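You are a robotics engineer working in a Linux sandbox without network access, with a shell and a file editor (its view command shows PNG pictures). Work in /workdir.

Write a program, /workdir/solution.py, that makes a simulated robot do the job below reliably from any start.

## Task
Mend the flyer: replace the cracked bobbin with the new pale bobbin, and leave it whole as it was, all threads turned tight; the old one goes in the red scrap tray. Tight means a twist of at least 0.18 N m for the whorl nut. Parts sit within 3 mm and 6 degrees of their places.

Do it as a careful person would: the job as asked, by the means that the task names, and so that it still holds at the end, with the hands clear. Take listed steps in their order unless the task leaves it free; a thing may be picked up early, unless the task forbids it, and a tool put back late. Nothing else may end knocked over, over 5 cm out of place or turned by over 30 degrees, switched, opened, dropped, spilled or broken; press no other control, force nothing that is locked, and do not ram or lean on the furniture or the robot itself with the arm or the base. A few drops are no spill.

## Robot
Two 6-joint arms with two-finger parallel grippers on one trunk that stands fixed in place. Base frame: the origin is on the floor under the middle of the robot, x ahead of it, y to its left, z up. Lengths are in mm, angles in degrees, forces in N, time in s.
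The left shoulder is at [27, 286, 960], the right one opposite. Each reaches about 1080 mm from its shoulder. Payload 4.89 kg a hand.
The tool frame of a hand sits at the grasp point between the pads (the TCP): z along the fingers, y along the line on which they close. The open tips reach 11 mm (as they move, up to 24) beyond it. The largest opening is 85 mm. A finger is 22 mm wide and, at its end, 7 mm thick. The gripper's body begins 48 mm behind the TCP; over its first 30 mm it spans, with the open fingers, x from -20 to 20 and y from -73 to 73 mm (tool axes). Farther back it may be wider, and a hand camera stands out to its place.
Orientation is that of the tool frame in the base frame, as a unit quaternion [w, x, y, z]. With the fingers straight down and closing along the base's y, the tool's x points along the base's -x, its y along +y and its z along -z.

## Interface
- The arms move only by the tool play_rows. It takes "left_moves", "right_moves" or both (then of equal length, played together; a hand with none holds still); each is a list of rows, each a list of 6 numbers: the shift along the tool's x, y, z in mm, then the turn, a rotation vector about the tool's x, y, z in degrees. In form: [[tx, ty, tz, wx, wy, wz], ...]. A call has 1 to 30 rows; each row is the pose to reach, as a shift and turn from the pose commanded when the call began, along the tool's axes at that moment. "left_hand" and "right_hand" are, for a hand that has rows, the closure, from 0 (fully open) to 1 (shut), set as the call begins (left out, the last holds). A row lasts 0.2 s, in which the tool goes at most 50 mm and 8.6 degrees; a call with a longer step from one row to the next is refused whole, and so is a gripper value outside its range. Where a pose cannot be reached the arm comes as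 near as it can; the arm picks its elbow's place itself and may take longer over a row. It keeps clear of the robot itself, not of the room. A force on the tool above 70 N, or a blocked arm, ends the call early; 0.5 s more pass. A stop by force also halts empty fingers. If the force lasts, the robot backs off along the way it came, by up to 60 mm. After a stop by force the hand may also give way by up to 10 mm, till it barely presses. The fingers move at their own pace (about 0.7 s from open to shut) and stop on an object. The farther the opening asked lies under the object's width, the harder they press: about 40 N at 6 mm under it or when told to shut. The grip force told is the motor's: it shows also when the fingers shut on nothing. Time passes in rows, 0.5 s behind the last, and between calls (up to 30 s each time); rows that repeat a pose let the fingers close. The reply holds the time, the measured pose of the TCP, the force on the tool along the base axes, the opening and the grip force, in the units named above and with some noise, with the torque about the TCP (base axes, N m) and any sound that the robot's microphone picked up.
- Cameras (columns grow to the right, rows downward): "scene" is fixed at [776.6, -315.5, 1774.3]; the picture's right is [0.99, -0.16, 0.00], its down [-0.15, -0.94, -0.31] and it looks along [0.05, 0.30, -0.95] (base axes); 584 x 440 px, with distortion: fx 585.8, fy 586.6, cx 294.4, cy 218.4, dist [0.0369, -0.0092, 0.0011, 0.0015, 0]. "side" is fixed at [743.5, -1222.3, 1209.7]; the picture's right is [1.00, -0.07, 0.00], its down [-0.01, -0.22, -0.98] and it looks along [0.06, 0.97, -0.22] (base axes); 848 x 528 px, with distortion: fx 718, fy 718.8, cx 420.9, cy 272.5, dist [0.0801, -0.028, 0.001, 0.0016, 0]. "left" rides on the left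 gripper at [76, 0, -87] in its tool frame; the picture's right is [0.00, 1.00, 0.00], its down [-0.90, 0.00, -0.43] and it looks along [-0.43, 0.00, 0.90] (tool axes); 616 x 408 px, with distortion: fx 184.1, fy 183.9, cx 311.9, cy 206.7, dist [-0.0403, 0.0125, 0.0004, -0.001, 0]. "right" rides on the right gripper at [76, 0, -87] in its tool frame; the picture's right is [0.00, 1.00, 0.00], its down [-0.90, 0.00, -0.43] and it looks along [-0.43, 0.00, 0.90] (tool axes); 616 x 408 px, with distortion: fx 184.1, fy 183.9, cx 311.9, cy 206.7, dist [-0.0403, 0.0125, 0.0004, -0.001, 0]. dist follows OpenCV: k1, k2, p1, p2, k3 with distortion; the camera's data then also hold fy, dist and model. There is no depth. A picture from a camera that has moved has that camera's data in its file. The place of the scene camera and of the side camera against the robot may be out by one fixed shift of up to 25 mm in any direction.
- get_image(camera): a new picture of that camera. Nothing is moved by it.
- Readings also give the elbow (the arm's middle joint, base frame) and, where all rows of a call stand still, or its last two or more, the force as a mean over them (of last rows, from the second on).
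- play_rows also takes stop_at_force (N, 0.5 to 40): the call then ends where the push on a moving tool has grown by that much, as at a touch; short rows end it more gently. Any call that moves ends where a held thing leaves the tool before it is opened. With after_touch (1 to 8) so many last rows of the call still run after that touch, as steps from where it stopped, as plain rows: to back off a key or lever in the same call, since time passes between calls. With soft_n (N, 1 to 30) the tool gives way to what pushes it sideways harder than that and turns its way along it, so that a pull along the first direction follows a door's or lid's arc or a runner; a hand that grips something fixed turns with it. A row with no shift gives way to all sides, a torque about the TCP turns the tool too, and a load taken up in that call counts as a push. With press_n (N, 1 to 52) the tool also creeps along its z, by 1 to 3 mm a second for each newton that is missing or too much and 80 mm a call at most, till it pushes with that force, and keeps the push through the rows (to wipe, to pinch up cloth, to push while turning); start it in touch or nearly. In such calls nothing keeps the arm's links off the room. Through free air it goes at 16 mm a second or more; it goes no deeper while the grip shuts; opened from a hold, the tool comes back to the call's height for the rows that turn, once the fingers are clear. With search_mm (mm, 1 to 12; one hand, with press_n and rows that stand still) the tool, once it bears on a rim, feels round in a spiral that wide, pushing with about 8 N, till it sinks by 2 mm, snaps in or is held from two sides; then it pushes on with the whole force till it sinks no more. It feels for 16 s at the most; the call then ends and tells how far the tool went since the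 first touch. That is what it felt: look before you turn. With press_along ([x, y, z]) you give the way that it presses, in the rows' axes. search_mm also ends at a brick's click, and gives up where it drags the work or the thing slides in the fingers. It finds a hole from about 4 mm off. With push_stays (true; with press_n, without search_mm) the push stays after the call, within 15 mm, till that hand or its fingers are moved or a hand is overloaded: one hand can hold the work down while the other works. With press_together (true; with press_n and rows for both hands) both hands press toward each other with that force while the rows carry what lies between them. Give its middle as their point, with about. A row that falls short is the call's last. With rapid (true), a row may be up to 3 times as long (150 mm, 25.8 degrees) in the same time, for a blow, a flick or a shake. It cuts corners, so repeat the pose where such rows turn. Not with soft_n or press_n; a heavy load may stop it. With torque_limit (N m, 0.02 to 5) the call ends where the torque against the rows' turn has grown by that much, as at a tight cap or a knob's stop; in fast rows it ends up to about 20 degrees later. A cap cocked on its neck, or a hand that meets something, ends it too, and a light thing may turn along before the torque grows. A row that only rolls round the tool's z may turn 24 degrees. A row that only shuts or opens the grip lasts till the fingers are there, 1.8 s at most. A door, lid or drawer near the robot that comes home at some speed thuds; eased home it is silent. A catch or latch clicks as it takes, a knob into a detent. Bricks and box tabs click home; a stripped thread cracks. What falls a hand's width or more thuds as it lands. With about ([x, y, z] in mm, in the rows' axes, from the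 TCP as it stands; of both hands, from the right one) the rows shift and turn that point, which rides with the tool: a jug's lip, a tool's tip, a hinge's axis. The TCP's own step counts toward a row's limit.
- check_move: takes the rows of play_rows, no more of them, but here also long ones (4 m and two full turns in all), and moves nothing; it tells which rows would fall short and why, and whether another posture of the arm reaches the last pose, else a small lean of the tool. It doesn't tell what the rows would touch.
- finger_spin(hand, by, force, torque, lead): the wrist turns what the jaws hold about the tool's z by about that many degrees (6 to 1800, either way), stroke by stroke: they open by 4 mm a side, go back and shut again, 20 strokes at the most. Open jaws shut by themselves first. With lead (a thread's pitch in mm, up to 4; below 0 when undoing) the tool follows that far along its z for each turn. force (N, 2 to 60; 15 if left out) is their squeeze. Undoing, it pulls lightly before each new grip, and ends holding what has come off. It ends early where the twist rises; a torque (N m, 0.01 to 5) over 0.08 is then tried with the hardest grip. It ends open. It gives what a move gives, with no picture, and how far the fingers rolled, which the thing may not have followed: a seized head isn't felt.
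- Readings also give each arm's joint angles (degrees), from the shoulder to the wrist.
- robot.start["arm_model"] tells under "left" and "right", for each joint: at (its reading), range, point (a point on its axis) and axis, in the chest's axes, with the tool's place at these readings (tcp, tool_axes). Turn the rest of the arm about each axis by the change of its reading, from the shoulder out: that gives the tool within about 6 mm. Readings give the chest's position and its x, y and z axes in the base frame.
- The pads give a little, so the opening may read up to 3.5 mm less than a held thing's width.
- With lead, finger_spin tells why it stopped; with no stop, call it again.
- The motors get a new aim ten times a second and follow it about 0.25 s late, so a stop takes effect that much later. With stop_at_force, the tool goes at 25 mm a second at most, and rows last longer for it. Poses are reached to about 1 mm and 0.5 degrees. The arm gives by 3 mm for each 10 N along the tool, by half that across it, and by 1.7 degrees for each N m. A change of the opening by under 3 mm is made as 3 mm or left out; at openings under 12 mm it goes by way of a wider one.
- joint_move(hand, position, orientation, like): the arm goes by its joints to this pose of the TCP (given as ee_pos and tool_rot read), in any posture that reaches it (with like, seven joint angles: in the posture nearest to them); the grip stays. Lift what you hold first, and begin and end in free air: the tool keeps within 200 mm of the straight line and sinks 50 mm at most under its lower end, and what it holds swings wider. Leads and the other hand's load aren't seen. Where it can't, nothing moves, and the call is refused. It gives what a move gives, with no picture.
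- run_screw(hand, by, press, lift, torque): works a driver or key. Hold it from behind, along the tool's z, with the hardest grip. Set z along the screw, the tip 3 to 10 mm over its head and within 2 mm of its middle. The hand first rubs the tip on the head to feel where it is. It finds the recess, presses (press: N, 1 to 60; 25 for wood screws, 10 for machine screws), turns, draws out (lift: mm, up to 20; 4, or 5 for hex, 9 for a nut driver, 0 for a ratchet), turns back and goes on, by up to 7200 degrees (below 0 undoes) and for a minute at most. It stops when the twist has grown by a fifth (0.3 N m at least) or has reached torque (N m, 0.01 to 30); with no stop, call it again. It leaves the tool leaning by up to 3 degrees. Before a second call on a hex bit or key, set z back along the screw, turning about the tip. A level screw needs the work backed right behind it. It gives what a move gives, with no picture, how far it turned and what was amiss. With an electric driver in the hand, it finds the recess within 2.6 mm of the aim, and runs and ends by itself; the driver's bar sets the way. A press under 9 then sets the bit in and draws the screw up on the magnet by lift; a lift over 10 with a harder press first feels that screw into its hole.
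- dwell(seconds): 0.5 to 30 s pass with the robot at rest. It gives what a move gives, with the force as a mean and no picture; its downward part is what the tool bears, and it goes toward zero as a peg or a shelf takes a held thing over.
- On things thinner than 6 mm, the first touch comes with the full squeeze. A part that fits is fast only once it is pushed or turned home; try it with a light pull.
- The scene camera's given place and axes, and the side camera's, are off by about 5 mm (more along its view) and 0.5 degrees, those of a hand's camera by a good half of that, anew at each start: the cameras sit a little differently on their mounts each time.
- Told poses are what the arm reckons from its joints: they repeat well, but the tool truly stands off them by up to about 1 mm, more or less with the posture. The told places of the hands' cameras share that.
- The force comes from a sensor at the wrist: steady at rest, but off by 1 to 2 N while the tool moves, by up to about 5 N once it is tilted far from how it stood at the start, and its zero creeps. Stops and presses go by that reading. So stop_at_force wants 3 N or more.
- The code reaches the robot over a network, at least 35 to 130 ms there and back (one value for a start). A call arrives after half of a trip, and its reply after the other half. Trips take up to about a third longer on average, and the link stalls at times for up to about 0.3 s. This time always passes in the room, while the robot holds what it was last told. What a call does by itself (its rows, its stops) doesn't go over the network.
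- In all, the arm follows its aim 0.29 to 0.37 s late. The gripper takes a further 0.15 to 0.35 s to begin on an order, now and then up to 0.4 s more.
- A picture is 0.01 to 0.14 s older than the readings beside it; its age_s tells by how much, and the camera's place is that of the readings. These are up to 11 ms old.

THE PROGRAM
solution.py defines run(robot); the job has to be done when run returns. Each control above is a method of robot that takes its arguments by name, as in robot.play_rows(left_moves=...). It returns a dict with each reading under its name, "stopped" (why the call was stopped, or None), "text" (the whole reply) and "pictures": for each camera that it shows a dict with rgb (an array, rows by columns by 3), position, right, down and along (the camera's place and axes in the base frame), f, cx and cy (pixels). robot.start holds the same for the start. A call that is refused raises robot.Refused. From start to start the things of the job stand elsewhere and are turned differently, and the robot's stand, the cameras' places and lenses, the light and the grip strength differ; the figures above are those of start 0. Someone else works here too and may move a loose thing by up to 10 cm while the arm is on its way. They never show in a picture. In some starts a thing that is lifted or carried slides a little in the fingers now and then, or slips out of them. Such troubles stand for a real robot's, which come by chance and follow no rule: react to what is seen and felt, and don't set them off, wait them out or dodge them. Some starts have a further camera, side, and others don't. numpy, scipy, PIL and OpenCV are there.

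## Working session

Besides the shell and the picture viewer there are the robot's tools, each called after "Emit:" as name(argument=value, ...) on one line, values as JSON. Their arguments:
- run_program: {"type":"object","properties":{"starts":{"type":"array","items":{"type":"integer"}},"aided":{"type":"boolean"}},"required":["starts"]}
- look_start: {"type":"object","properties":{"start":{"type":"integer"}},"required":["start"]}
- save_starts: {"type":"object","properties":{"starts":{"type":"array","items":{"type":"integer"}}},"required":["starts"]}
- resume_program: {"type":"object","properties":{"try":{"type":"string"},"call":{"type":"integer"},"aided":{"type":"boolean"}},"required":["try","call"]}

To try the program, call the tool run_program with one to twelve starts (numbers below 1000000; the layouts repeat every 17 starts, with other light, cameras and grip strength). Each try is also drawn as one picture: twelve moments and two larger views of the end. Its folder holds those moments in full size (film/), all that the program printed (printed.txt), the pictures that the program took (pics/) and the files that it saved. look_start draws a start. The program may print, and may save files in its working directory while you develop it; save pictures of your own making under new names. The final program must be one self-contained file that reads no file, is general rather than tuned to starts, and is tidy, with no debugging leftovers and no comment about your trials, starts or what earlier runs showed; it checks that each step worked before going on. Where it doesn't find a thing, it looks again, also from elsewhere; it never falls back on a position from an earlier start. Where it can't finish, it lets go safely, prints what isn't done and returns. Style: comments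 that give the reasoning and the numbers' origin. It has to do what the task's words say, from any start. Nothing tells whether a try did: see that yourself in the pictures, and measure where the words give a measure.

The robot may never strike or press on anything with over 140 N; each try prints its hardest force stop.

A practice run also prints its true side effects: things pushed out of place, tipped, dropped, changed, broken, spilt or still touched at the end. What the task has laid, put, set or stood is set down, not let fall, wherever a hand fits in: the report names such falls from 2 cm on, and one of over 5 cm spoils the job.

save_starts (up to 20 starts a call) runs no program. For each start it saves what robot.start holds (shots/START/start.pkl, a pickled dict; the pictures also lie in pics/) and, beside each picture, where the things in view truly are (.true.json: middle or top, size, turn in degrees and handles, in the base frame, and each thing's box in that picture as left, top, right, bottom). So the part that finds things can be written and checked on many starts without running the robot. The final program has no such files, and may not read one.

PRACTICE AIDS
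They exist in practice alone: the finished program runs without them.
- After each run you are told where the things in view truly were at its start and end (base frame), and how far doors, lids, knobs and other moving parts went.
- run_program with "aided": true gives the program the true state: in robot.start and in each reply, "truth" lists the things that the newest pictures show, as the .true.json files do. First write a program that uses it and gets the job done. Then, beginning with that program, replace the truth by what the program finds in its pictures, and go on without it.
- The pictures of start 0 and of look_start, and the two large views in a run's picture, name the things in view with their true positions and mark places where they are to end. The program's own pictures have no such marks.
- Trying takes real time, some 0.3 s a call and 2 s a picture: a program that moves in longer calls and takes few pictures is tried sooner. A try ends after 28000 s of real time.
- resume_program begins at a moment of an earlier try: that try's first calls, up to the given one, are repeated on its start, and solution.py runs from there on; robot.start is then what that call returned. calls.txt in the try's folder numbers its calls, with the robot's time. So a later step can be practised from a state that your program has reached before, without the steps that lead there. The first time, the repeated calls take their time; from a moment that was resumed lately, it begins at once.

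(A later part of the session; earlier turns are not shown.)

```bash
cd /workdir && sed -n 1,300p src/d_job.py
```

```text
# ------------------------------------------------------------------------------------- the job

class Job:
    """The steps of the job. The main hand does all work at the spindle."""

    def __init__(self, robot):
        self.robot = robot
        self.hands = [Hand(robot, side) for side in ("right", "left")]      # the main hand first
        self.out = list(self.hands)                                         # those that aren't parked
        self.bench, self.first_scene = None, None

    @property
    def main(self):
        return self.hands[0]

    # Getting about

    def travel(self, hand, position, rotation=None, gap=None, alone=True):
        """Go up, across and down to a pose, once the other hand is out of the way."""
        if alone:
            self.park(but=hand)
        if hand not in self.out:
            self.out.append(hand)
        height = self.bench.travel_height(hand.load) if self.bench else hand.position[2]
        rotation = hand.rolled(position, 0) if rotation is None else rotation
        if hand.position[2] < height - 3:
            hand.move(at_height(hand.position, height))
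        hand.move(at_height(position, max(height, position[2])), rotation, gap=gap)
        if position[2] < height:
            hand.move(position, rotation)

    def park(self, but=None):
        for hand in [hand for hand in self.out if hand is not but]:
            self.travel(hand, PARKED * (1, hand.sign, 1), alone=False)
            self.out.remove(hand)

    def look_from(self, hand, position):
        self.travel(hand, hand.within_reach(position), gap=Hand.OPEN)
        return hand.look()

    def look_around(self, hand, position):
        """Four views from around a place: the camera stands 76 mm off the wrist's axis."""
        position = hand.within_reach(position)
        self.travel(hand, position, hand.rolled(position, -135), Hand.OPEN)
        views = [hand.look()]
        for _ in range(3):
            hand.twist(90)
            views.append(hand.look())
        return views

    # Finding things

    def scene(self, mount):
        self.park()
        return View(self.robot.get_image(camera="scene")["pictures"]["scene"], mount)

    def wide_views(self):
        """Views of the whole workplace: the scene camera's, then the hands' from several places."""
        self.first_scene = self.scene(np.zeros(6))
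        yield self.first_scene
        for (x, y), hand in product(((450, 150), (650, 350), (400, 500), (650, 0)), self.hands):
            yield self.look_from(hand, np.array([x, y * hand.sign, PARKED[2]]))

    def survey(self):
        """Find the things, feel the height of the board and calibrate the main hand's camera."""
        bench = self.bench = next(filter(None, map(Bench.seen_in, self.wide_views())), None)
        if not bench:
            raise Stuck("the board with the flyer and the tray is nowhere to be seen")
        self.hands.sort(key=lambda hand: -hand.slack(bench.on_spindle(SPINDLE_TIP + 25)))
        hand, seeming = self.main, bench.board.top.copy()
        spot = bench.free_spot(None, [hand]) + finger_reach(0) * UP
        self.travel(hand, spot + 30 * UP, gap=0)
        if not hand.feel(spot - 50 * UP):
            raise Stuck("the board is not where it seems to be")
        bench.set_level(hand.position[2] - finger_reach(0))
        self.calibrate(hand)
        # The scene camera stands off its told place by as much as it has misplaced the board.
        self.first_scene.mount[:3] = self.first_scene.axes @ (bench.board.top - seeming)
        if NEW_BOBBIN not in bench.loose:
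            self.locate(NEW_BOBBIN)

    def calibrate(self, hand):
        """Find how the camera truly sits on the hand, from the flyer as it is seen from all sides.

        The main hand does so first, and finds the flyer's exact place with it.
        """
        bench, first = self.bench, hand is self.main
        views = [self.look_from(hand, bench.on_spindle(300))]
        if first:
            if not bench.track(bench.flyer, WOOD, views):
                self.find_again(bench.flyer, WOOD, "flyer")
        views += self.look_around(hand, bench.on_spindle(SPINDLE_TIP + 30))
        flyer, mount = bench.flyer, hand.mount

        def model(change, view):
            block = Box(flyer.top + change[6:9], flyer.yaw + change[9], BLOCK_SIZE)
            nut = Pose(bench.on_spindle(NUT.seat) + (*change[6:8], 0), UP)
            return [np.vstack(pair) for pair in zip(
                block.outline(), NUT.circles(nut, view.eye, [(NUT.half, NUT.radius), (NUT.half, NUT.bore)]))]

        def shown(change, view, points):
            return np.where(points[:, 2] > bench.level + NUT.seat, first, bench.in_sight(points, view.eye))

        spread = np.array([3, 3, 3, 0.3, 0.3, 0.3] + ([5, 5, 1, 3] if first else [0.01] * 4))
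        change = fit_edges(views, model, shown, spread, (7, 5, 4, 2.5, 1.5, 1.5), lambda c: mount + c[:6])
        hand.mount, hand.calibrated = mount + change[:6], True
        if first:
            flyer.top, flyer.yaw = flyer.top + (*change[6:8], 0), flyer.yaw + change[9]
            for view in views:
                view.mount = hand.mount
            if np.median([match_part(view, NUT, bench.seat(NUT)) for view in views]) < LIKELY:
                raise Stuck("the flyer's nut is not where it should be")
            bench.track(bench.board, BLUE, views)

    def find_again(self, box, colour, name):
        """Look for a box from above its last place, and then from farther off."""
        above = at_height(box.top, self.bench.travel_height())
        if not (self.bench.track(box, colour, [self.look_from(self.main, above)])
                or self.bench.track(box, colour, self.look_around(self.main, above + 100 * UP))):
            raise Stuck(f"the {name} is nowhere to be seen")

    def views_of(self, part, near, closely):
        """Views from around a place where the part may be, by a hand that gets there."""
        bench = self.bench
        above = at_height(near, bench.level + SPINDLE_TIP + 30)
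        hand = min(self.hands, key=lambda hand: max(60, apart(hand.within_reach(above), above)))
        if not hand.calibrated:
            self.calibrate(hand)
        low = hand.within_reach(at_height(near, bench.level + 110 + 2 * part.half))
        hub = low + 70 * UP     # as the wrist turns, the hand sweeps 100 mm around this point
        if closely and min(bench.room(hub), bench.before_leaflet(hub, part, near)) > 100:
            above = low
        views = self.look_around(hand, above)
        for box, colour in ((bench.flyer, WOOD), (bench.tray, RED)):
            if apart(box.top, hand.position) < 150:
                bench.track(box, colour, views)
        return views

    def hints(self, part):
        """Places where a lost part may be: under the hand, where the scene has changed, and
        wherever else something looks like it."""
        bench, last = self.bench, self.out[-1].position
        yield bench.flyer.top if apart(last, bench.flyer.top) < 60 else last
        yield from bench.news(part, self.first_scene, self.scene(self.first_scene.mount))[:4]
        places = [bench.board.top + (along, across, 0) @ bench.board.axes
                  for along, across in product((-280, 0, 280), (-110, 110))]
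        for near in sorted([bench.flyer.top] + places, key=lambda place: apart(place, last)):
            _, pose = best_of(search_part(view, part, near, 170, part.resting_axes(), bench.floor)
                              for view in self.views_of(part, near, closely=False))
            if pose:
                yield pose.centre

    def locate(self, part):
        """Find a part that has fallen or been moved."""
        bench = self.bench
        bench.forget(part)
        for near in self.hints(part):
            pose = bench.find(part, self.views_of(part, near, closely=True), near)
            if pose:
                bench.remember(part, pose)
                return
        raise Stuck(f"the {part.name} is nowhere to be seen")

    def watch_flyer(self, hand):
        if not self.bench.track(self.bench.flyer, WOOD, [hand.look()]):
            raise Setback("the flyer is not under the hand")

    def watch_part(self, hand, part, pose):
        """The pose of a part that lies just before the fingers, from a new picture."""
        view = hand.look()
        ways_up = [pose.axis] if part.reversible else [pose.axis, -pose.axis]
        _, seen = best_of(search_part(view, part, pose.centre, 30, [axis],
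                                      lambda _, axis=axis: pose.centre[2] - part.depth_below(axis))
                          for axis in ways_up)
        if not seen:
            raise Setback(f"the {part.name} is not where it was")
        return seen

    # Taking and putting

    def approach(self, hand, part, pose, held):
        choice = self.bench.approach(hand, part, pose, held)
        if not choice:
            raise Setback(f"the hand has no room with the {part.name}")
        return choice

    def pick(self, hand, part, held):
        """Take a part. False if it turns out to lie the other way up, which needs another plan."""
        bench = self.bench
        if not hand.calibrated:
            self.calibrate(hand)
        pose = bench.poses[part]
        position, rotation = self.approach(hand, part, pose, held)
        hover = position - STANDOFF * rotation[:, 2]
        if part in bench.stack:
            self.travel(hand, at_height(hover, bench.travel_height()), rotation, part.opening)
            self.watch_flyer(hand)
        else:
            self.travel(hand, hover, rotation, part.opening)
            bench.loose[part] = self.watch_part(hand, part, pose)
            if bench.loose[part].axis @ pose.axis < 0:
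                return False
        pose = bench.poses[part]
        position, rotation = tool_pose(pose, held, rotation[:, 1])
        hand.move(position - STANDOFF * rotation[:, 2], rotation)
        if hand.feel(position, rotation, step=4, force=5):
            raise Setback(f"the fingers met something on their way to the {part.name}")
        if part is NUT and part in bench.stack:
            self.unscrew()
        else:
            hand.grip(0)
            hand.hold(part, pose)
            if part in bench.loose:     # the fingers have pushed it to their middle
                hand.hold(part, fit_resting([hand.look(past_load=False)], part, pose))
                hand.move(position - STANDOFF * rotation[:, 2], step=15)
        bench.forget(part)
        return True

    def lift_off(self, hand):
        """Draw the load off the spindle, if it is on it, without lifting the flyer (10 N)."""
        bench, pose = self.bench, hand.load_pose
        rise = bench.level + SPINDLE_TIP + 5 + hand.load.half - pose.centre[2]
        if rise < 0 or apart(pose.centre, bench.flyer.top) > 10:
            return
        target = hand.position + rise * UP
        for _ in range(6):
            if not hand.feel(target, step=5, force=7):
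                return
            target = target + 0.5 * unit(at_height(hand.reading("contact_force"), 0))
        raise Stuck(f"the {hand.load.name} jams on the spindle")

    def let_go(self, hand, gap):
        hand.grip(gap)
        hand.move(hand.position - STANDOFF * hand.rotation[:, 2], step=15)

    def set_down(self, hand, goal):
        """Carry the load over a goal just above the floor, lower it till it touches and let go."""
        part = hand.load
        self.lift_off(hand)
        position, rotation = self.approach(hand, part, goal, hand.held)
        self.travel(hand, position + 25 * UP, rotation)
        if hand.feel(position - 4 * UP, rotation, step=4):
            raise Setback(f"something is in the way of the {part.name}")
        if not hand.feel(position - 40 * UP, force=3):
            raise Setback(f"nothing bears the {part.name}")
        pose = self.bench.resting(part, hand.load_pose.centre, goal.axis)
        self.let_go(hand, part.opening)
        self.bench.loose[part] = self.watch_part(hand, part, pose)

    def hand_over(self, giver):
        """Pass the load to the other hand, which takes it from its top, with the fingers crosswise."""
        bench, part = self.bench, giver.load
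        taker, held = next(hand for hand in self.hands if hand is not giver), next(holds(part))
        if not taker.calibrated:
            self.calibrate(taker)
        best = (0, None, None, None)
        for heading, spin, side in product(range(30, 151, 10), range(0, 360, 45), (-1, 1)):
            pose = Pose(MEETING, bearing(heading * taker.sign))
            closing = Rotation.from_rotvec(spin * pose.axis, degrees=True).apply(UP)
            giving = tool_pose(pose, giver.held, closing)
            taking = tool_pose(pose, held, side * np.cross(pose.axis, closing))
            ease = min(bench.ease(giver, part, pose, *giving), bench.ease(taker, part, pose, *taking))
            best = max(best, (ease, pose, giving, taking), key=lambda entry: entry[0])
        ease, pose, giving, taking = best
        if not ease:
            raise Setback("the hands cannot meet")
        position, rotation = taking
        self.travel(giver, *giving)
        self.travel(taker, position + 120 * pose.axis, rotation, part.opening, alone=False)
        giver.settle(*giving)
        taker.move(position + 25 * pose.axis, rotation)
        if taker.feel(position, rotation):
            taker.move(position + 120 * pose.axis, rotation)
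            raise Setback("the hands touched each other")
        taker.grip(0)
        taker.hold(part, pose)
        giver.grip(part.opening)
        giver.move(giver.position - 120 * giver.rotation[:, 2], step=25)
        return taker

    def put_aside(self, hand):
        """Set the load down on a free spot: upright if the hand can, else as near to that as may be."""
        bench, part = self.bench, hand.load
        spot = bench.free_spot(part, self.hands)
        for axis in part.resting_axes() + [-UP]:
            goal = bench.resting(part, spot, axis, LANDING)
            if bench.approach(hand, part, goal, hand.held):
                self.set_down(hand, goal)
                return
        raise Stuck(f"there is no place for the {part.name}")

    def rearrange(self, part):
        """Bring a part that lies badly or far off a step nearer to standing in both hands' reach."""
        bench = self.bench
        spot, pose = bench.free_spot(part, self.hands), bench.poses[part]
        ends = [pose, Pose(pose.centre, -pose.axis)] if part.reversible and pose.lean > 45 else [pose]
        for axes, end in product(([UP], part.resting_axes()), ends):
            if part in bench.loose:
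```

```bash
cd /workdir && sed -n 300,560p src/d_job.py
```

```text
            if part in bench.loose:
                bench.loose[part] = end
            plan = bench.plan(part, [bench.resting(part, spot, axis, LANDING) for axis in axes], self.hands)
            if plan:
                hand, held, _ = plan
                if self.pick(hand, part, held):
                    upside_down = not part.reversible and held.axis[2] > 0.45
                    self.put_aside(self.hand_over(hand) if upside_down else hand)
                return
        self.drag_clear(part)
        self.locate(part)

    def drag_clear(self, part):
        """Press the shut fingers on a part that leaves them no room, and draw it into the open."""
        bench = self.bench
        if part not in bench.loose:
            raise Stuck("no hand can get at the spindle")
        pose, way = bench.loose[part], bench.way_out(part)
        column = pose.centre + np.outer(np.arange(50), UP)
        top = column[part.distance(pose, column) <= 0][-1]
        for lean, hand in product(np.radians([0, 15, 30, 45]), self.hands):
            pointings = [np.sin(lean) * bearing(angle) - np.cos(lean) * UP for angle in range(0, 360, 30)]
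            choices = [(position, hand.rolled(position, roll, pointing)) for pointing in pointings
                       for position in [top - finger_reach(0) * pointing] for roll in range(-150, 151, 30)]
            ease = [bench.ease(hand, part, pose, *choice, shut=True) for choice in choices]
            if max(ease) > 0:
                position, rotation = choices[np.argmax(ease)]
                self.travel(hand, position - STANDOFF * rotation[:, 2], rotation, 0)
                if hand.feel(position + 6 * rotation[:, 2], rotation):
                    hand.move(hand.position + way, step=3, press_n=6, press_along=list(-UP @ rotation))
                self.let_go(hand, 0)
                return
        raise Stuck(f"the {part.name} lies where no hand can take it")

    def fetch(self, part, goal, hands, exact=False):
        """Take a part so that it can be put at the goal; gives the hand that holds it.

        Only a part taken standing, by a hand that leans little, sits in the fingers exactly.
        """
        for _ in range(5):
            standing = self.bench.poses[part].lean < 1
            plan = (standing or not exact) and self.bench.plan(part, [goal], hands, 30 if exact else 60)
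            if not plan:
                self.rearrange(part)
            elif self.pick(plan[0], part, plan[1]):
                return plan[0]
        raise Stuck(f"the {part.name} cannot be taken the right way up")

    def follow_slide(self, hand):
        """Look whether the load has slid in the fingers, and if so, where it sits now."""
        view, part, pose = hand.look(past_load=False), hand.load, hand.load_pose
        forward, _, pointing = hand.rotation.T
        shifts = np.outer(np.arange(-8, 8.1, 0.5), forward)
        guesses = []
        for swing in range(-12, 13, 2) if part.half > part.radius else [0]:     # only a long part shows it
            axis = unit(pose.axis + np.radians(swing) * forward)
            centre = pose.centre + part.rim * (pose.axis - axis)
            match = match_part(view, part, Pose(centre, axis), shifts)
            guesses.append((match.max(), Pose(centre + shifts[match.argmax()], axis)))
        match, seen = max(guesses, key=lambda entry: entry[0])
        if match > match_part(view, part, pose)[0] + 0.08:
            hand.hold(part, fit_part([view], part, seen, [forward, pointing], [0.02 * forward], (2, 1.5)))

    def slide_on(self, hand, height):
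        """Lower the load along the spindle till it bears at that height, and let go.

        The bores leave under 1 mm of play. Where the part catches on the spindle's tip or
        shoulder, it is lifted a little and tried in rings around that place.
        """
        bench, part = self.bench, hand.load
        self.lift_off(hand)
        position, rotation = self.approach(hand, part, bench.seat(part), hand.held)
        self.travel(hand, at_height(position, bench.travel_height(part)), rotation)
        self.watch_flyer(hand)
        entry = Pose(bench.on_spindle(SPINDLE_TIP + 5 + part.half), UP)
        hand.move(*tool_pose(entry, hand.held, rotation[:, 1]))
        self.follow_slide(hand)
        self.watch_flyer(hand)
        seated, rotation = tool_pose(Pose(bench.on_spindle(height), UP), hand.held, rotation[:, 1])
        rings = [radius * bearing(angle) for radius, step in ((0, 360), (0.9, 60), (1.8, 40), (2.7, 30))
                 for angle in range(0, 360, step)]
        tried, deepest, level = 0, np.inf, hand.position[2]
        while tried < len(rings):
            aim = seated + rings[tried]
            hand.settle(at_height(aim, level), rotation)
            touched = (level > aim[2] + 8 and hand.feel(aim + 5 * UP, rotation, step=4, force=5)
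                       or hand.feel(aim - 6 * UP, rotation, force=5))
            if not touched:
                raise Setback(f"the {part.name} has missed the spindle")
            if hand.position[2] < seated[2] + 3:
                bench.stack[part] = height
                self.let_go(hand, part.opening)
                return
            if hand.position[2] < deepest - 2:
                seated, deepest, tried = aim, hand.position[2], 0
            tried, level = tried + 1, hand.position[2] + 2
            hand.move(at_height(hand.position, level))
        raise Setback(f"the {part.name} does not go onto the spindle")

    # The nut

    def grip_nut(self, roll):
        """Shut the fingers, which are above or around the nut, with the wrist at that roll.

        Gives the upward force and the torque about the spindle that the wrist reads without load.
        """
        hand, pose = self.main, self.bench.poses[NUT]
        position = pose.centre + next(holds(NUT)).centre[2] * UP
        hand.twist(roll - hand.roll(hand.position, hand.rotation))
        if hand.feel(position, hand.rolled(position, roll), step=4, force=5):
            raise Setback("the fingers met something on their way to the whorl nut")
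        idle = hand.reading("contact_force")[2], hand.reading("moment")[2]
        hand.grip(0)
        hand.hold(NUT, pose)
        return idle

    def thread_holds(self, idle_force):
        """Pull on the nut by 1 mm at a time, as the flyer weighs only 10 N; False if it comes along."""
        hand = self.main
        for rise in range(1, 5):
            hand.push(-1)
            if hand.reading("contact_force")[2] < idle_force - 2.5:
                hand.push(rise)
                return True
        return False

    def unscrew(self):
        """Turn the nut off, stroke by stroke, and end holding it."""
        hand, stack = self.main, self.bench.stack
        for _ in range(12):
            idle_force, _ = self.grip_nut(STROKE / 2)
            undone, turn = stack[NUT] - NUT.seat, STROKE
            if undone < PITCH / 2:
                hand.push(HOLD_DOWN)
                hand.twist(-45, 6)
                hand.push(-HOLD_DOWN)
                turn -= 45
            if not self.thread_holds(idle_force):
                return
            # At the end of the thread the nut may jam and take the flyer along. So it is
            # kept under a slight pull, and turned slowly there, as a stop comes 0.3 s late.
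            hand.push(-0.5)
            hand.twist(-turn, 9 if undone > THREAD_LENGTH - 2 else 23.6, PITCH, torque_limit=0.15)
            if not self.thread_holds(idle_force):
                return
            hand.grip(NUT.opening)
            stack[NUT] = min(stack[NUT] + PITCH * STROKE / 360, NUT.seat + THREAD_LENGTH)
        raise Stuck("the whorl nut does not come off")

    def screw_on(self):
        """Run the nut, which rests on the thread, down to the whorl and make it tight."""
        hand, stack, taken = self.main, self.bench.stack, False
        for _ in range(12):
            idle_force, _ = self.grip_nut(-STROKE / 2)
            # A light push lets the thread take. The last turns are slow, as a stop comes 0.3 s late.
            feed = {"lead": PITCH} if taken else {"press_n": 3}
            bears = hand.twist(STROKE, 12 if stack[NUT] > NUT.seat + 1.5 else 6, torque_limit=0.12, **feed)
            taken = taken or self.thread_holds(idle_force)
            hand.grip(NUT.opening)
            if taken:
                stack[NUT] = max(stack[NUT] - PITCH * STROKE / 360, NUT.seat)
            if bears and self.tighten():
                return
        raise Setback("the whorl nut does not get tight")

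    def tighten(self):
        """Turn on a little at a time; True once the nut holds the full torque."""
        hand = self.main
        _, idle_torque = self.grip_nut(0)
        torque = 0.0
        hand.push(HOLD_DOWN)
        for _ in range(40):
            hand.twist(1.5)
            torque = hand.reading("moment")[2] - idle_torque
            if torque >= TIGHT:
                print(f"The whorl nut is tight at {torque:.2f} N m.")
                break
        hand.push(-HOLD_DOWN)
        hand.grip(NUT.opening)
        return torque >= TIGHT

    # The steps

    def take_off(self, part):
        goal = self.bench.resting(part, self.bench.free_spot(part, [self.main]), UP, LANDING)
        self.set_down(self.fetch(part, goal, [self.main]), goal)

    def scrap(self, part):
        bench = self.bench
        self.find_again(bench.tray, RED, "scrap tray")
        goal = bench.resting(part, bench.tray.top, UP, LANDING)
        hand = self.fetch(part, goal, self.hands)
        self.set_down(hand, goal)
        bench.track(bench.tray, RED, [hand.look()])
        if bench.tray.inset(bench.loose[part].centre) < part.radius:
            raise Setback(f"the {part.name} is not in the tray")

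    def put_on(self, part):
        bench = self.bench
        hand = self.fetch(part, bench.seat(part), [self.main], exact=True)
        self.slide_on(hand, part.seat + (THREAD_LENGTH if part is NUT else 0))
        if part is NUT:
            self.screw_on()
            # A nut on a crossed thread gets tight as well, but stands too high.
            views = self.look_around(hand, bench.on_spindle(SPINDLE_TIP + 30))
            seen = fit_part(views, NUT, bench.seat(NUT), 5 * np.eye(3), [], (6, 3, 1.5, 1.5))
            if abs(seen.centre[2] - bench.seat(NUT).centre[2]) > 2.5:
                raise Setback("the whorl nut is not down on the whorl")

    def free_hands(self):
        """Set down what a hand still holds, and draw empty fingers back."""
        for hand in sorted(self.out, key=lambda hand: bool(hand.load)):
            if hand.load:
                self.put_aside(hand)
            else:
                self.let_go(hand, hand.gap + (8 if hand.reading("grip_force") > 5 else 0))

    def persist(self, step, part):
        """Do a step; after a setback, find the part anew and try again."""
        for attempt in range(ATTEMPTS):
            try:
                if attempt:
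                    self.free_hands()
                    self.locate(part)
                step(part)
                return
            except Setback as setback:
                print(f"Setback: {setback}.")
        raise Stuck(f"{ATTEMPTS} tries with the {part.name} have failed")

    def give_up(self):
        """Let go safely: whatever is held is lowered till it bears, and the hands are parked."""
        for hand in list(self.out):
            if hand.load:
                with suppress(Setback):
                    hand.feel(at_height(hand.position, self.bench.level), step=4)
                self.let_go(hand, hand.gap + 16)
        self.park()


def run(robot):
    job = Job(robot)
    steps = ([(job.take_off, part, "take off the") for part in (NUT, WHORL, SPACER)]
             + [(job.scrap, OLD_BOBBIN, "scrap the")]
             + [(job.put_on, part, "put on the") for part in (NEW_BOBBIN, SPACER, WHORL)]
             + [(job.put_on, NUT, "put on and tighten the")])
    try:
        job.survey()
        while steps:
            job.persist(*steps[0][:2])
            steps.pop(0)
        job.park()
        print("The flyer is mended, and the cracked bobbin is in the scrap tray.")
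    except (Stuck, Setback, robot.Refused) as trouble:
        left = ", ".join(f"{words} {part.name}" for _, part, words in steps) or "park the hands"
        print(f"Stopped: {trouble}. Not done: {left}.")
        with suppress(Stuck, Setback, robot.Refused):
            job.give_up()
```

```bash
cd /workdir && cat dev/build.sh dev/harness.py dev/s_drop.py dev/sum.sh dev/rec.sh dev/ed.py dev/replay.py; ls runs | tail -12
```

```text
#!/bin/bash
# build.sh [extra files appended]
cd /workdir; cat src/a_vision.py src/b_hand.py src/c_bench.py src/d_job.py > src/whole.py; cat src/whole.py "$@" > solution.py; python3 -m py_compile solution.py; wc -l solution.py


# ======================================================================= development harness
import sys as _sys, pickle as _pickle, time as _time, traceback as _tb, functools as _ft
_plain_run = run
class _Proxy:
    def __init__(s, robot):
        s.r = robot; s.start = robot.start; s.Refused = robot.Refused; s.log = []; s.T = {}; s.last = robot.start; s.n = 0; s.job = None; s.hook = None
        s.note(robot.start)
    def note(s, r):
        t = r.get('truth')
        if t: s.T.update({x['name']: x for x in (t['things'] if isinstance(t, dict) else t)})
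    def who(s):
        f = _sys._getframe(2); n = []
        while f:
            if f.f_code.co_name not in ('w', 'play', 'run', 'persist', 'look'): n.append(f.f_code.co_name)
            f = f.f_back
        return '<'.join(n[:3])
    def play_rows(s, **kw):
        side = 'left' if 'left_moves' in kw else 'right'
        if s.hook: kw = s.hook(s, side, kw) or kw
        r = s.last = s.r.play_rows(**kw); s.n += 1; s.note(r)
        extra = [l for l in r['text'].split('\n') if not l.startswith(('left_', 'right_', 'chest', 'clock', 'right joints', 'left joints', 'stopped in row'))]
        print(f"   . {s.n} t{r['clock']} {side[0]} {s.who()} n{len(kw[side+'_moves'])} p{r[side+'_ee_pos']} F{r[side+'_contact_force']} M{r[side+'_moment'][2]} gap{r[side+'_finger_gap']}/{r[side+'_grip_force']} j{r[side+'_joint angles'][6]}", (r['stopped'] or '')[:60], *extra)
        if r['stopped'] and 'asked' not in r['stopped']: print('STOP', r['stopped'])
        for l in extra:
            if 'short' in l or 'heard' in l: print('NOTE', s.n, s.who(), l[:300])
        return r
    def get_image(s, camera):
        r = s.r.get_image(camera=camera); s.n += 1; s.note(r)
        h = {x.side: x for x in s.job.hands}.get(camera)
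        s.log.append(dict(n=s.n, tag=s.who(), cam=camera, pic=r['pictures'][camera], truth=dict(s.T), p=h and h.position, R=h and h.rotation, gap=h and h.gap, mount=h.mount if h else np.zeros(6),
                          bench=s.job.bench and [(b.top.copy(), b.yaw, b.size) for b in (s.job.bench.board, s.job.bench.flyer, s.job.bench.tray)]))
        return r
def _show(v):
    if isinstance(v, Part): return v.name
    if isinstance(v, Pose): return f'Pose({v.centre.round(1)},{v.axis.round(2)})'
    if isinstance(v, Box): return f'Box({v.top.round(1)},{v.yaw:.1f})'
    if isinstance(v, Hand): return v.side
    if isinstance(v, (list, tuple)): return '[' + ','.join(filter(None, map(_show, v))) + ']'
    if isinstance(v, (View, Job, Bench)) or callable(v): return ''
    if isinstance(v, (np.ndarray, float)): return str(np.round(v, 2))
    return str(v)
def _trace(P, owner, name):
    f = getattr(owner, name)
    def w(*a, **k):
        n0 = P.n
        r = f(*a, **k)
        part = next((x for x in a if isinstance(x, Part)), None) or next((x.load for x in a if isinstance(x, Hand) and x.load), None)
        t = part and P.T.get(part.name)
        more = f"truth {t['centre']} {t['tilt']}" if t else ''
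        if name == 'track': a = a[:2]
        if name == 'plan': a = (a[1], len(a[2]), *a[3:])
        if name == 'calibrate': more = f"mount {a[1].mount.round(2)} {_show(a[0].bench.flyer)} {_show(a[0].bench.board)} truth {P.T.get('whorl nut', {}).get('centre')}"
        if name in ('follow_slide', 'pick') and a[1].load: more += f' held {_show(a[1].held)} at {a[1].load_pose.centre.round(1)}'
        print(f"[{n0}-{P.n} t{P.last['clock']}] {name}{_show(a)} -> {_show(r)} {more}")
        return r
    setattr(owner, name, w)
def _prepare(robot):
    _sys.stdout = open('out.txt', 'w', buffering=1); np.set_printoptions(suppress=True, linewidth=200)
    P = _Proxy(robot)
    init = Job.__init__
    def w(s, r): init(s, r); P.job = s
    Job.__init__ = w
    for n in 'calibrate watch_part pick set_down slide_on follow_slide locate drag_clear hand_over rearrange unscrew screw_on'.split(): _trace(P, Job, n)
    for n in 'track plan free_spot news find'.split(): _trace(P, Bench, n)
    return P
def run(robot):
    P = _prepare(robot); t0 = _time.process_time()
    P.hook = globals().get('_hook')
    try: globals().get('_scenario', _plain_run)(P)
    except Exception: _tb.print_exc(file=_sys.stdout); print('CRASH')
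    finally:
        print('cpu', round(_time.process_time() - t0), 'calls', P.n, 'pics', len(P.log), 'clock', P.last['clock'])
        _pickle.dump(P.log, open('log.pkl', 'wb'))
# forced drops: open the fingers somewhere in the first carry of each step
import random as _random
_state = {'armed': False}
def _hook(P, side, kw):
    h = {x.side: x for x in P.job.hands}[side]
    who = [f.name for f in _tb.extract_stack()]
    if not (_state['armed'] and h.load) or 'rearrange' in who or 'put_aside' in who or 'travel' not in who: return
    rows = kw[side + '_moves']; rng = _state['rng']
    if np.hypot(*(h.rotation @ rows[-1][:3])[:2]) < 30 and rng.random() < 0.7: return
    _state['armed'] = False
    k = rng.randrange(len(rows)); rows = np.array(rows)
    if k:
        P.r.play_rows(**{side + '_moves': rows[:k].tolist()})
    step = Rotation.from_rotvec(rows[k - 1][3:] if k else [0, 0, 0], degrees=True).inv().apply(rows[0][:3]) * 0.25
    print('FORCED DROP', h.load.name, (h.position + h.rotation @ rows[k][:3]).round())
    return {side + '_hand': max(0.0, 1 - (h.gap + 8) / 85), side + '_moves': [[*(step * i), 0, 0, 0] for i in (1, 2, 3, 4)]}
def _scenario(P):
    _state['rng'] = _random.Random(str(P.start['left_ee_pos']) + str(P.start['right_contact_force']) + SEED)
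    job = Job(P); job.survey(); lost = set()
    for step, part in [(job.take_off, p) for p in (NUT, WHORL, SPACER)] + [(job.scrap, OLD_BOBBIN)] + [(job.put_on, p) for p in (NEW_BOBBIN, SPACER, WHORL, NUT)]:
        if part in lost: break
        _state['armed'] = True
        try: job.persist(step, part)
        except Stuck as e:
            print('STUCK', e); lost.add(part)
            if part in job.bench.stack or part is NEW_BOBBIN: break
            job.free_hands()
    else:
        hand = job.main; _, idle = job.grip_nut(0); hand.push(4); M = []
        for i in range(16): hand.twist(-1.5); M.append(float(round(hand.reading('moment')[2] - idle, 2)))
        print('BREAKAWAY', M); hand.push(-4); job.let_go(hand, 50)
    job.give_up()
SEED = 'a'
#!/bin/bash
for d in /workdir/runs/$1*; do echo "== ${d##*/}: $(grep -v '^   \.\|^\[\|^STOP' $d/out.txt | cut -c1-${2:-170} | sed 's/The flyer is mended.*/OK/; s/The whorl nut is tight at//' | tr '\n' '|') taps $(grep -c 'move<slide_on<put_on' $d/out.txt)"; done
#!/bin/bash
# recovery digest of one run folder
grep -v '^   \.' /workdir/runs/$1/out.txt | grep 'FORCED\|\] find\|\] news\|STUCK\|Setback\|drag\|hand_over\|BREAK\|tight\|Error\|Stuck\|CRASH\|^cpu\|rearr\|short\|Stopped' | grep -v 'is not in the fingers' | sed -E 's/ t[0-9.]+\]/]/; s/Pose\(//g; s/ +/ /g; s/\.0\b//g; s/(grooved|whorl|nylon) (whorl|nut|spacer)/\2/g; s/ bobbin//g; s/\[\],//' | cut -c1-${2:-150}
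A,B,C,D=['/workdir/src/'+n for n in('a_vision.py','b_hand.py','c_bench.py','d_job.py')]
def sub(p,a,b):
    s=open(p).read(); assert s.count(a)==1,(a,s.count(a)); open(p,'w').write(s.replace(a,b))
def between(p,a,z,b):
    s=open(p).read(); assert s.count(a)==1,(a,s.count(a)); i=s.index(a); j=s.index(z,i+1); open(p,'w').write(s[:i]+b+s[j:])
import sys, pickle, time; sys.path[:0]=['src','dev']
import numpy as np, cv2
from whole import *
np.set_printoptions(suppress=True, precision=2, linewidth=200)
PARTS={p.name:p for p in (NUT,WHORL,SPACER,OLD_BOBBIN,NEW_BOBBIN)}
def load(run): return pickle.load(open(f'runs/{run}/log.pkl','rb'))
def mk(e):
    v=View(e['pic'],e['mount'])
    if e['p'] is not None:
        for piece in gripper_pieces(e['gap']): v.mask(e['p']+piece@e['R'].T)
    return v
def bench_of(e): return Bench(*[Box(t.copy(),y,s) for t,y,s in e['bench']])
def draw(v,part,pose,half=30,size=270,txt='',at=None):
    c=v.project(pose.centre if at is None else at); k=size/(2*half)
    im=cv2.resize(cv2.getRectSubPix(np.ascontiguousarray(v.picture['rgb']),(2*half,2*half),tuple(map(float,c))),(size,size),interpolation=cv2.INTER_CUBIC)
    if pose is not None:
        p,t=part.outline(pose,v.eye); p=p[~part.hides(pose,p,v.eye)]
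        for q in (v.project(p)-c+half)*k-0.5: cv2.circle(im,tuple(int(x) for x in q.round()),1,(255,0,0),-1)
    cv2.putText(im,txt,(2,12),0,.45,(255,255,0),1); return im
def sheet(ims,cols,out):
    ims=list(ims)
    while len(ims)%cols: ims.append(ims[0]*0)
    cv2.imwrite(out,np.vstack([np.hstack(ims[i:i+cols]) for i in range(0,len(ims),cols)])[:,:,::-1])
011_start25
011_start26
011_start27
011_start28
012_start17
012_start18
012_start22
012_start23
012_start24
012_start25
012_start26
012_start27
```

```bash
cd /workdir && sed -n 18,140p runs/012_start22/out.txt | sed -E 's/<unscrew<pick//; s/<grip_nut<unscrew//; s/ +/ /g' | cut -c1-170
```

```text
[18-18 t35.3] plan[whorl nut,1,[left],60] -> [left,Pose([ 0. 0. 19.6],[ 0. 0. -1.]),Pose([643.9 214.8 765.1],[0. 0. 1.])] truth [841.0, 165.0, 918.0] 0
 . 19 t40.4 l move<travel<pick n1 p[838.6, 162.2, 984.8] F[0.1, 0.2, -1.3] M-0.02 gap84.8/0.0 j-134.8 
 . 20 t44.2 l move<travel<pick n16 p[839.5, 165.2, 986.2] F[-0.3, -0.4, -0.8] M-0.02 gap40.8/0.1 j-6.5 
[21-21 t44.2] track[Box([840. 165.6 776.1],133.0)] -> True 
 . 22 t45.3 l move<pick<fetch n1 p[840.3, 166.2, 982.8] F[-0.5, -0.6, 0.1] M0.05 gap40.8/0.0 j-6.3 
 . 23 t48.4 l move<feel<pick n12 p[840.3, 165.4, 936.9] F[0.2, -0.6, -0.4] M0.01 gap40.8/0.1 j-6.2 
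 . 24 t50.4 l <genexpr><twist<grip_nut n7 p[840.3, 165.2, 936.8] F[0.1, -0.1, -0.2] M-0.01 gap40.8/0.1 j-164.8 
 . 25 t51.2 l move<feel<grip_nut n1 p[840.0, 165.3, 937.7] F[-0.4, -0.6, -0.4] M-0.01 gap40.8/0.1 j-164.3 
 . 26 t52.7 l grip n1 p[840.0, 165.3, 937.9] F[-0.5, -0.4, -0.3] M-0.02 gap26.4/36.9 j-164.3 
 . 27 t53.7 l push n2 p[840.0, 165.3, 937.9] F[-1.3, -0.2, 6.6] M-0.01 gap26.4/37.9 j-164.3 
 . 28 t56.0 l <genexpr><twist<unscrew n8 p[840.4, 165.4, 936.9] F[2.5, -0.3, 5.5] M-0.02 gap25.2/37.7 j-119.5 
 . 29 t57.1 l push n2 p[840.3, 165.4, 936.9] F[2.8, -3.1, -0.1] M0.0 gap25.2/37.9 j-119.3 
 . 30 t59.0 l push<thread_holds<unscrew n2 p[840.5, 165.5, 936.9] F[0.0, -1.1, -4.9] M0.0 gap25.2/37.7 j-119.3 
 . 31 t60.0 l push<thread_holds<unscrew n2 p[840.1, 165.0, 937.0] F[-0.6, -0.3, -4.6] M0.0 gap25.2/38.2 j-119.3 
 . 32 t61.0 l push n2 p[839.6, 166.0, 937.1] F[-0.2, -0.7, -5.8] M-0.01 gap25.2/38.0 j-119.3 
 . 33 t64.3 l <genexpr><twist<unscrew n13 p[840.0, 165.2, 937.8] F[-0.2, -0.3, -5.5] M0.0 gap25.2/37.7 j164.9 
 . 34 t65.3 l push<thread_holds<unscrew n2 p[839.9, 165.7, 938.6] F[-0.8, -0.2, -5.4] M0.01 gap25.2/38.2 j164.7 
 . 35 t66.4 l push<thread_holds<unscrew n2 p[840.2, 165.8, 938.2] F[-0.8, -0.1, -5.4] M-0.01 gap25.2/37.6 j164.7 
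 . 36 t68.8 l grip n1 p[840.4, 165.7, 935.8] F[-0.2, -0.1, -0.6] M-0.01 gap41.2/0.1 j164.7 
 . 37 t72.3 l <genexpr><twist<grip_nut n14 p[839.8, 165.8, 939.5] F[0.4, 0.0, -0.5] M-0.01 gap41.6/0.0 j-164.8 
 . 38 t73.1 l move<feel<grip_nut n1 p[839.9, 165.9, 939.4] F[-0.3, -0.6, -0.5] M0.04 gap41.6/0.1 j-164.3 
 . 39 t74.4 l grip n1 p[840.0, 165.2, 938.1] F[-0.4, -0.3, -0.6] M0.04 gap26.0/37.8 j-164.2 
 . 40 t76.3 l push<thread_holds<unscrew n2 p[840.1, 165.3, 938.2] F[-0.4, -0.4, -2.8] M0.03 gap25.6/37.3 j-164.2 
 . 41 t77.3 l push<thread_holds<unscrew n2 p[840.1, 165.3, 938.2] F[-0.9, -0.6, -6.5] M0.03 gap25.6/37.6 j-164.2 
 . 42 t78.3 l push<thread_holds<unscrew n2 p[840.1, 165.3, 938.2] F[-1.2, -0.2, -1.5] M0.04 gap25.6/37.7 j-164.2 
 . 43 t79.4 l push n2 p[840.1, 165.3, 938.2] F[-0.9, -0.4, -3.5] M0.04 gap25.6/37.9 j-164.2 
 . 44 t82.8 l <genexpr><twist<unscrew n14 p[840.1, 165.2, 939.3] F[-0.6, -0.8, -3.1] M-0.05 gap25.2/37.9 j165.0 
 . 45 t83.8 l push<thread_holds<unscrew n2 p[840.1, 165.2, 939.3] F[-1.0, -0.6, -3.6] M0.0 gap25.2/38.2 j165.0 
 . 46 t84.9 l push<thread_holds<unscrew n2 p[840.1, 165.2, 939.3] F[-0.9, -0.6, -3.5] M0.0 gap25.2/37.5 j165.0 
 . 47 t87.0 l grip n1 p[840.2, 165.2, 939.8] F[-0.5, -0.1, -0.6] M-0.01 gap41.6/0.1 j165.0 
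 . 48 t90.4 l <genexpr><twist<grip_nut n14 p[839.8, 165.5, 939.6] F[-0.4, 0.1, -1.0] M0.0 gap41.6/0.1 j-164.8 
 . 49 t91.2 l move<feel<grip_nut n1 p[839.9, 165.6, 939.8] F[-0.1, -0.8, -0.8] M0.0 gap41.6/0.0 j-164.3 
 . 50 t92.5 l grip n1 p[839.9, 165.0, 939.8] F[0.6, -2.5, -0.5] M0.01 gap26.0/38.2 j-164.3 
 . 51 t94.3 l push<thread_holds<unscrew n2 p[840.0, 164.8, 939.9] F[-0.3, 0.0, -2.7] M0.01 gap26.0/38.0 j-164.3 
 . 52 t95.4 l push<thread_holds<unscrew n2 p[840.0, 164.8, 939.9] F[-0.7, -0.4, -6.1] M0.03 gap26.0/37.9 j-164.2 
 . 53 t96.4 l push<thread_holds<unscrew n2 p[840.0, 164.9, 939.8] F[-0.9, -0.1, -1.7] M0.03 gap26.0/37.5 j-164.3 
 . 54 t97.5 l push n2 p[840.1, 164.9, 939.8] F[-0.6, 0.0, -1.1] M0.03 gap26.0/38.1 j-164.3 
 . 55 t100.9 l <genexpr><twist<unscrew n14 p[840.7, 165.0, 941.2] F[2.1, -3.0, -1.2] M-0.06 gap25.6/37.8 j164.9 
 . 56 t101.9 l push<thread_holds<unscrew n2 p[840.8, 164.9, 941.2] F[-0.3, -1.3, -4.1] M-0.01 gap25.6/37.5 j164.8 
 . 57 t103.0 l push<thread_holds<unscrew n2 p[840.8, 164.9, 941.2] F[-0.8, -0.8, -1.7] M-0.01 gap25.6/37.3 j164.7 
 . 58 t105.0 l grip n1 p[840.8, 164.9, 941.1] F[0.2, -0.3, -0.7] M-0.03 gap41.6/0.1 j164.7 
 . 59 t108.5 l <genexpr><twist<grip_nut n14 p[839.8, 165.3, 941.4] F[-0.3, -0.8, -0.6] M0.0 gap41.6/0.0 j-164.5 
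 . 60 t109.3 l move<feel<grip_nut n1 p[840.1, 165.4, 940.3] F[-0.4, -0.6, 0.0] M0.0 gap41.6/0.0 j-164.3 
 . 61 t111.3 l grip n1 p[840.3, 165.1, 940.2] F[-0.2, -2.6, -0.1] M0.01 gap26.0/37.6 j-164.2 
 . 62 t113.2 l push<thread_holds<unscrew n2 p[840.3, 165.1, 940.2] F[-0.4, -0.7, -2.6] M-0.01 gap26.0/38.2 j-164.2 
 . 63 t114.3 l push<thread_holds<unscrew n2 p[840.3, 165.2, 940.2] F[-1.0, 0.0, -0.7] M0.01 gap26.0/37.7 j-164.2 
 . 64 t115.3 l push n2 p[840.3, 165.2, 940.2] F[-0.5, -0.1, -0.5] M0.01 gap26.0/37.7 j-164.2 
 . 65 t118.8 l <genexpr><twist<unscrew n14 p[840.6, 165.1, 941.2] F[1.1, -2.6, -0.5] M-0.02 gap25.6/37.8 j164.7 
 . 66 t119.8 l push<thread_holds<unscrew n2 p[840.6, 165.1, 941.3] F[-1.0, -1.3, -2.9] M0.04 gap25.6/38.1 j164.7 
 . 67 t120.8 l push<thread_holds<unscrew n2 p[840.6, 165.1, 941.3] F[-1.1, -1.2, -0.7] M0.03 gap25.6/38.0 j164.7 
 . 68 t122.9 l grip n1 p[840.6, 165.1, 941.2] F[-0.1, -0.8, -0.5] M-0.02 gap41.6/0.1 j164.7 
 . 69 t126.3 l <genexpr><twist<grip_nut n14 p[840.6, 165.6, 941.3] F[-0.4, 0.1, -0.9] M-0.02 gap41.6/0.1 j-164.6 
 . 70 t127.2 l move<feel<grip_nut n1 p[839.8, 165.0, 941.3] F[-0.3, 0.0, -0.5] M0.0 gap41.6/0.1 j-164.3 
 . 71 t129.0 l grip n1 p[839.8, 165.0, 941.4] F[-0.3, -0.4, -0.8] M0.0 gap26.0/38.0 j-164.3 
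 . 72 t130.9 l push<thread_holds<unscrew n2 p[839.8, 165.0, 941.4] F[-0.4, -0.7, -3.6] M0.03 gap26.0/37.9 j-164.3 
 . 73 t131.9 l push<thread_holds<unscrew n2 p[839.8, 165.0, 941.4] F[-0.9, -0.6, -1.6] M0.03 gap26.0/37.5 j-164.2 
 . 74 t132.9 l push n2 p[839.9, 165.0, 941.4] F[-0.4, -0.8, -3.4] M0.03 gap26.0/37.4 j-164.3 
 . 75 t136.4 l <genexpr><twist<unscrew n14 p[839.6, 165.9, 942.6] F[-0.6, -0.5, -3.6] M-0.04 gap25.6/37.4 j164.5 
 . 76 t137.4 l push<thread_holds<unscrew n2 p[839.7, 165.9, 942.6] F[-1.0, -1.7, -3.5] M0.01 gap25.6/37.6 j164.5 
 . 77 t138.5 l push<thread_holds<unscrew n2 p[839.7, 165.9, 942.6] F[-0.7, -1.3, -3.8] M0.01 gap25.6/38.0 j164.4 
 . 78 t140.7 l grip n1 p[839.9, 165.8, 943.7] F[0.0, -0.3, -0.2] M-0.01 gap41.6/0.0 j164.4 
 . 79 t144.2 l <genexpr><twist<grip_nut n14 p[839.9, 165.5, 942.9] F[-0.5, -0.2, 0.2] M0.0 gap41.6/0.1 j-164.4 
 . 80 t145.0 l move<feel<grip_nut n1 p[839.9, 165.5, 942.9] F[-0.6, -0.1, 0.2] M-0.01 gap41.6/0.0 j-164.2 
 . 81 t147.0 l grip n1 p[839.9, 165.4, 943.0] F[-0.5, -0.6, 0.3] M-0.02 gap26.0/37.3 j-164.2 
 . 82 t148.1 l push<thread_holds<unscrew n2 p[839.9, 165.4, 943.0] F[-0.3, -0.8, 0.3] M0.0 gap26.0/37.7 j-164.2 
 . 83 t149.1 l push<thread_holds<unscrew n2 p[839.9, 165.4, 943.0] F[-0.8, -0.3, -2.3] M-0.01 gap26.0/38.1 j-164.2 
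 . 84 t150.2 l push<thread_holds<unscrew n2 p[839.9, 165.4, 943.0] F[-1.2, -0.2, -5.1] M0.0 gap26.0/38.0 j-164.2 
 . 85 t151.2 l push<thread_holds<unscrew n2 p[839.9, 165.5, 943.0] F[-1.5, 0.1, 0.1] M0.02 gap26.0/37.4 j-164.2 
 . 86 t152.2 l push n2 p[839.9, 165.5, 943.0] F[-0.9, -0.1, 0.2] M0.01 gap26.0/37.8 j-164.2 
 . 87 t158.9 l <genexpr><twist<unscrew n30 p[840.3, 165.6, 943.8] F[-0.2, -0.9, 0.0] M-0.02 gap25.6/37.9 j102.6 
 . 88 t160.9 l <genexpr><twist<unscrew n7 p[840.1, 165.4, 944.0] F[-0.8, -1.0, -0.1] M-0.01 gap25.6/37.7 j164.5 
 . 89 t161.9 l push<thread_holds<unscrew n2 p[840.1, 165.4, 944.0] F[-0.1, -1.0, -3.1] M0.03 gap25.6/38.4 j164.5 
 . 90 t163.0 l push<thread_holds<unscrew n2 p[840.1, 165.4, 944.0] F[-0.6, -0.7, -1.0] M0.02 gap25.6/37.9 j164.5 
 . 91 t164.2 l grip n1 p[840.1, 165.4, 944.0] F[-0.3, -0.7, -0.5] M0.0 gap41.6/0.0 j164.5 
 . 92 t167.7 l <genexpr><twist<grip_nut n14 p[840.2, 165.4, 943.9] F[-0.6, -0.9, -0.4] M-0.01 gap41.6/0.0 j-164.3 
 . 93 t168.5 l move<feel<grip_nut n1 p[840.3, 165.7, 943.0] F[-0.2, -1.0, -0.7] M0.0 gap41.6/0.1 j-164.1 
 . 94 t170.1 l grip n1 p[840.3, 165.6, 943.1] F[-0.6, -0.9, -0.1] M0.03 gap26.0/38.0 j-164.3 
 . 95 t172.0 l push<thread_holds<unscrew n2 p[840.3, 165.6, 943.1] F[-1.0, -0.4, -3.0] M0.03 gap26.0/37.0 j-164.3 
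 . 96 t173.0 l push<thread_holds<unscrew n2 p[840.3, 165.6, 943.1] F[-1.1, -0.6, -5.9] M0.03 gap26.0/37.7 j-164.3 
 . 97 t174.1 l push<thread_holds<unscrew n2 p[840.4, 165.6, 943.1] F[-1.6, -0.4, -1.5] M0.03 gap26.0/37.9 j-164.3 
 . 98 t175.1 l push n2 p[840.4, 165.6, 943.1] F[-1.0, -0.4, -3.5] M0.04 gap26.0/37.8 j-164.3 
 . 99 t181.8 l <genexpr><twist<unscrew n30 p[840.5, 165.4, 943.7] F[-0.1, -2.0, -0.1] M-0.02 gap25.6/37.5 j102.5 
 . 100 t183.8 l <genexpr><twist<unscrew n7 p[840.5, 166.4, 944.2] F[2.1, 0.9, -1.6] M-0.05 gap25.2/37.8 j164.7 
 . 101 t184.8 l push<thread_holds<unscrew n2 p[840.4, 166.4, 944.2] F[2.2, 0.5, -3.0] M-0.03 gap25.2/37.6 j164.7 
 . 102 t185.9 l push<thread_holds<unscrew n2 p[840.4, 166.1, 944.2] F[1.1, -0.2, -6.5] M-0.03 gap25.2/37.8 j164.6 
 . 103 t186.9 l push<thread_holds<unscrew n2 p[840.2, 165.9, 944.3] F[1.8, 0.9, -1.8] M-0.03 gap25.2/37.9 j164.6 
 . 104 t189.0 l grip n1 p[840.1, 165.9, 944.5] F[-0.7, -0.4, -0.6] M0.0 gap41.6/0.0 j164.6 
 . 105 t192.4 l <genexpr><twist<grip_nut n14 p[839.9, 165.6, 944.6] F[-0.2, -1.0, -1.0] M-0.01 gap41.6/0.1 j-164.6 
 . 106 t193.2 l move<feel<grip_nut n1 p[840.0, 165.8, 943.6] F[-0.2, -0.6, -1.0] M0.02 gap41.6/0.0 j-164.2 
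 . 107 t194.7 l grip n1 p[840.3, 166.6, 943.8] F[0.2, 2.5, -0.2] M0.01 gap25.6/37.8 j-164.1 
 . 108 t195.7 l push<thread_holds<unscrew n2 p[840.2, 166.3, 943.9] F[0.3, 2.7, -0.4] M0.02 gap25.6/37.6 j-164.1 
 . 109 t196.8 l push<thread_holds<unscrew n2 p[840.3, 166.5, 943.8] F[-0.4, 2.3, -1.9] M0.03 gap25.6/37.4 j-164.1 
 . 110 t197.8 l push<thread_holds<unscrew n2 p[839.8, 165.6, 944.4] F[-0.2, 1.9, -4.3] M0.01 gap25.6/38.2 j-164.0 
 . 111 t198.8 l push<thread_holds<unscrew n2 p[840.1, 166.6, 943.9] F[0.7, 2.4, -0.5] M-0.01 gap25.6/38.6 j-164.1 
 . 112 t199.9 l push n2 p[840.1, 166.5, 943.9] F[0.4, 2.1, -0.6] M-0.01 gap25.6/38.0 j-164.1 
 . 113 t206.5 l <genexpr><twist<unscrew n30 p[840.0, 166.2, 944.3] F[-0.4, -0.6, -1.4] M0.01 gap25.6/37.8 j102.6 
 . 114 t208.6 l <genexpr><twist<unscrew n7 p[839.9, 166.1, 945.3] F[-0.6, -0.1, -1.5] M-0.02 gap25.6/37.2 j164.8 
 . 115 t209.6 l push<thread_holds<unscrew n2 p[840.0, 166.1, 945.8] F[-0.1, -0.2, -1.2] M0.0 gap25.6/37.3 j164.8 
 . 116 t210.6 l push<thread_holds<unscrew n2 p[840.1, 166.0, 946.5] F[-0.1, -0.7, -1.9] M-0.04 gap25.6/37.9 j164.8 
 . 117 t211.7 l push<thread_holds<unscrew n2 p[839.9, 165.9, 948.1] F[-0.4, -0.5, -1.5] M-0.01 gap25.6/37.4 j164.8 
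 . 118 t212.7 l push<thread_holds<unscrew n2 p[840.0, 165.9, 948.9] F[-0.7, 0.1, -1.5] M0.0 gap25.6/37.9 j164.8 
[23-118 t212.7] unscrew[] -> None 
[18-118 t212.7] pick[left,whorl nut,Pose([ 0. 0. 19.6],[ 0. 0. -1.])] -> True truth [841.0, 166.0, 929.0] 1 held Pose([-0.3 0.9 19.7],[-0. 0.01 -1. ]) at [839.4 165.2 929
 . 119 t213.8 l move<feel<lift_off n2 p[840.4, 166.2, 957.0] F[-0.6, -0.2, -1.4] M-0.02 gap25.6/37.8 j164.8 
 . 120 t214.8 l move<travel<set_down n1 p[839.6, 165.6, 985.7] F[-0.4, -1.4, -1.1] M0.01 gap25.6/37.6 j164.8 
FORCED DROP whorl nut [645. 216. 985.]
 . 121 t218.3 l move<travel<set_down n4 p[645.7, 215.4, 985.1] F[0.1, -0.2, -1.0] M-0.03 gap33.6/0.2 j157.8 heard: thud
NOTE 121 move<travel<set_down heard: thud
Setback: the whorl nut is not in the fingers.
 . 122 t219.1 l grip<let_go<free_hands n1 p[645.7, 215.4, 985.1] F[0.3, -0.3, -1.0] M-0.04 gap33.6/0.0 j157.8 
 . 123 t220.6 l move<let_go<free_hands n4 p[644.9, 216.0, 1030.3] F[-0.2, -0.9, -1.0] M0.0 gap33.6/0.2 j157.8 
 . 124 t221.8 l move<travel<look_around n3 p[645.4, 215.8, 985.2] F[0.3, -0.2, -0.9] M0.02 gap85.2/0.1 j135.1 
 . 125 t223.1 l move<travel<look_around n3 p[645.7, 216.0, 872.5] F[-0.8, -0.5, -0.1] M-0.01 gap85.2/0.0 j135.1 
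 . 127 t224.8 l <genexpr><twist<look_around n4 p[645.8, 215.9, 872.4] F[-0.5, -0.8, -0.8] M0.01 gap85.2/0.1 j45.0 
 . 129 t226.3 l <genexpr><twist<look_around n4 p[645.7, 216.0, 872.4] F[-0.5, -0.6, -0.7] M0.01 gap85.2/0.1 j-45.2 
 . 131 t227.8 l <genexpr><twist<look_around n4 p[644.7, 216.6, 872.2] F[-0.4, -0.2, -0.4] M0.0 gap85.2/0.0 j-135.5 
[132-132 t227.8] find[whorl nut,[],[ 644.9 216. 1030.3]] -> Pose([635.6 223.1 760.7],[-0.8 0.6 0. ]) truth [636.0, 223.0, 761.0] 90
[123-132 t227.8] locate[whorl nut] -> None truth [636.0, 223.0, 761.0] 90
[132-132 t227.8] free_spot[whorl nut,[left]] -> [643.88 214.84 748.1 ] truth [636.0, 223.0, 761.0] 90
[132-132 t227.8] plan[whorl nut,1,[left],60] -> [left,Pose([-1.7 0. 22.6],[ 0.87 0. -0.5 ]),Pose([643.9 214.8 765.1],[0. 0. 1.])] truth [636.0, 223.0, 761.0] 90
 . 133 t238.3 l move<travel<pick n3 p[645.3, 216.0, 984.6] F[-0.1, -0.7, -0.8] M-0.02 gap85.2/0.1 j-135.2 
 . 134 t241.8 l move<travel<pick n14 p[607.8, 244.2, 985.6] F[0.5, -1.1, -0.4] M0.04 gap41.6/0.1 j-36.9 
 . 135 t243.2 l move<travel<pick n4 p[607.1, 244.9, 817.9] F[0.3, 0.0, -0.5] M-0.02 gap41.6/0.0 j-37.1 
```

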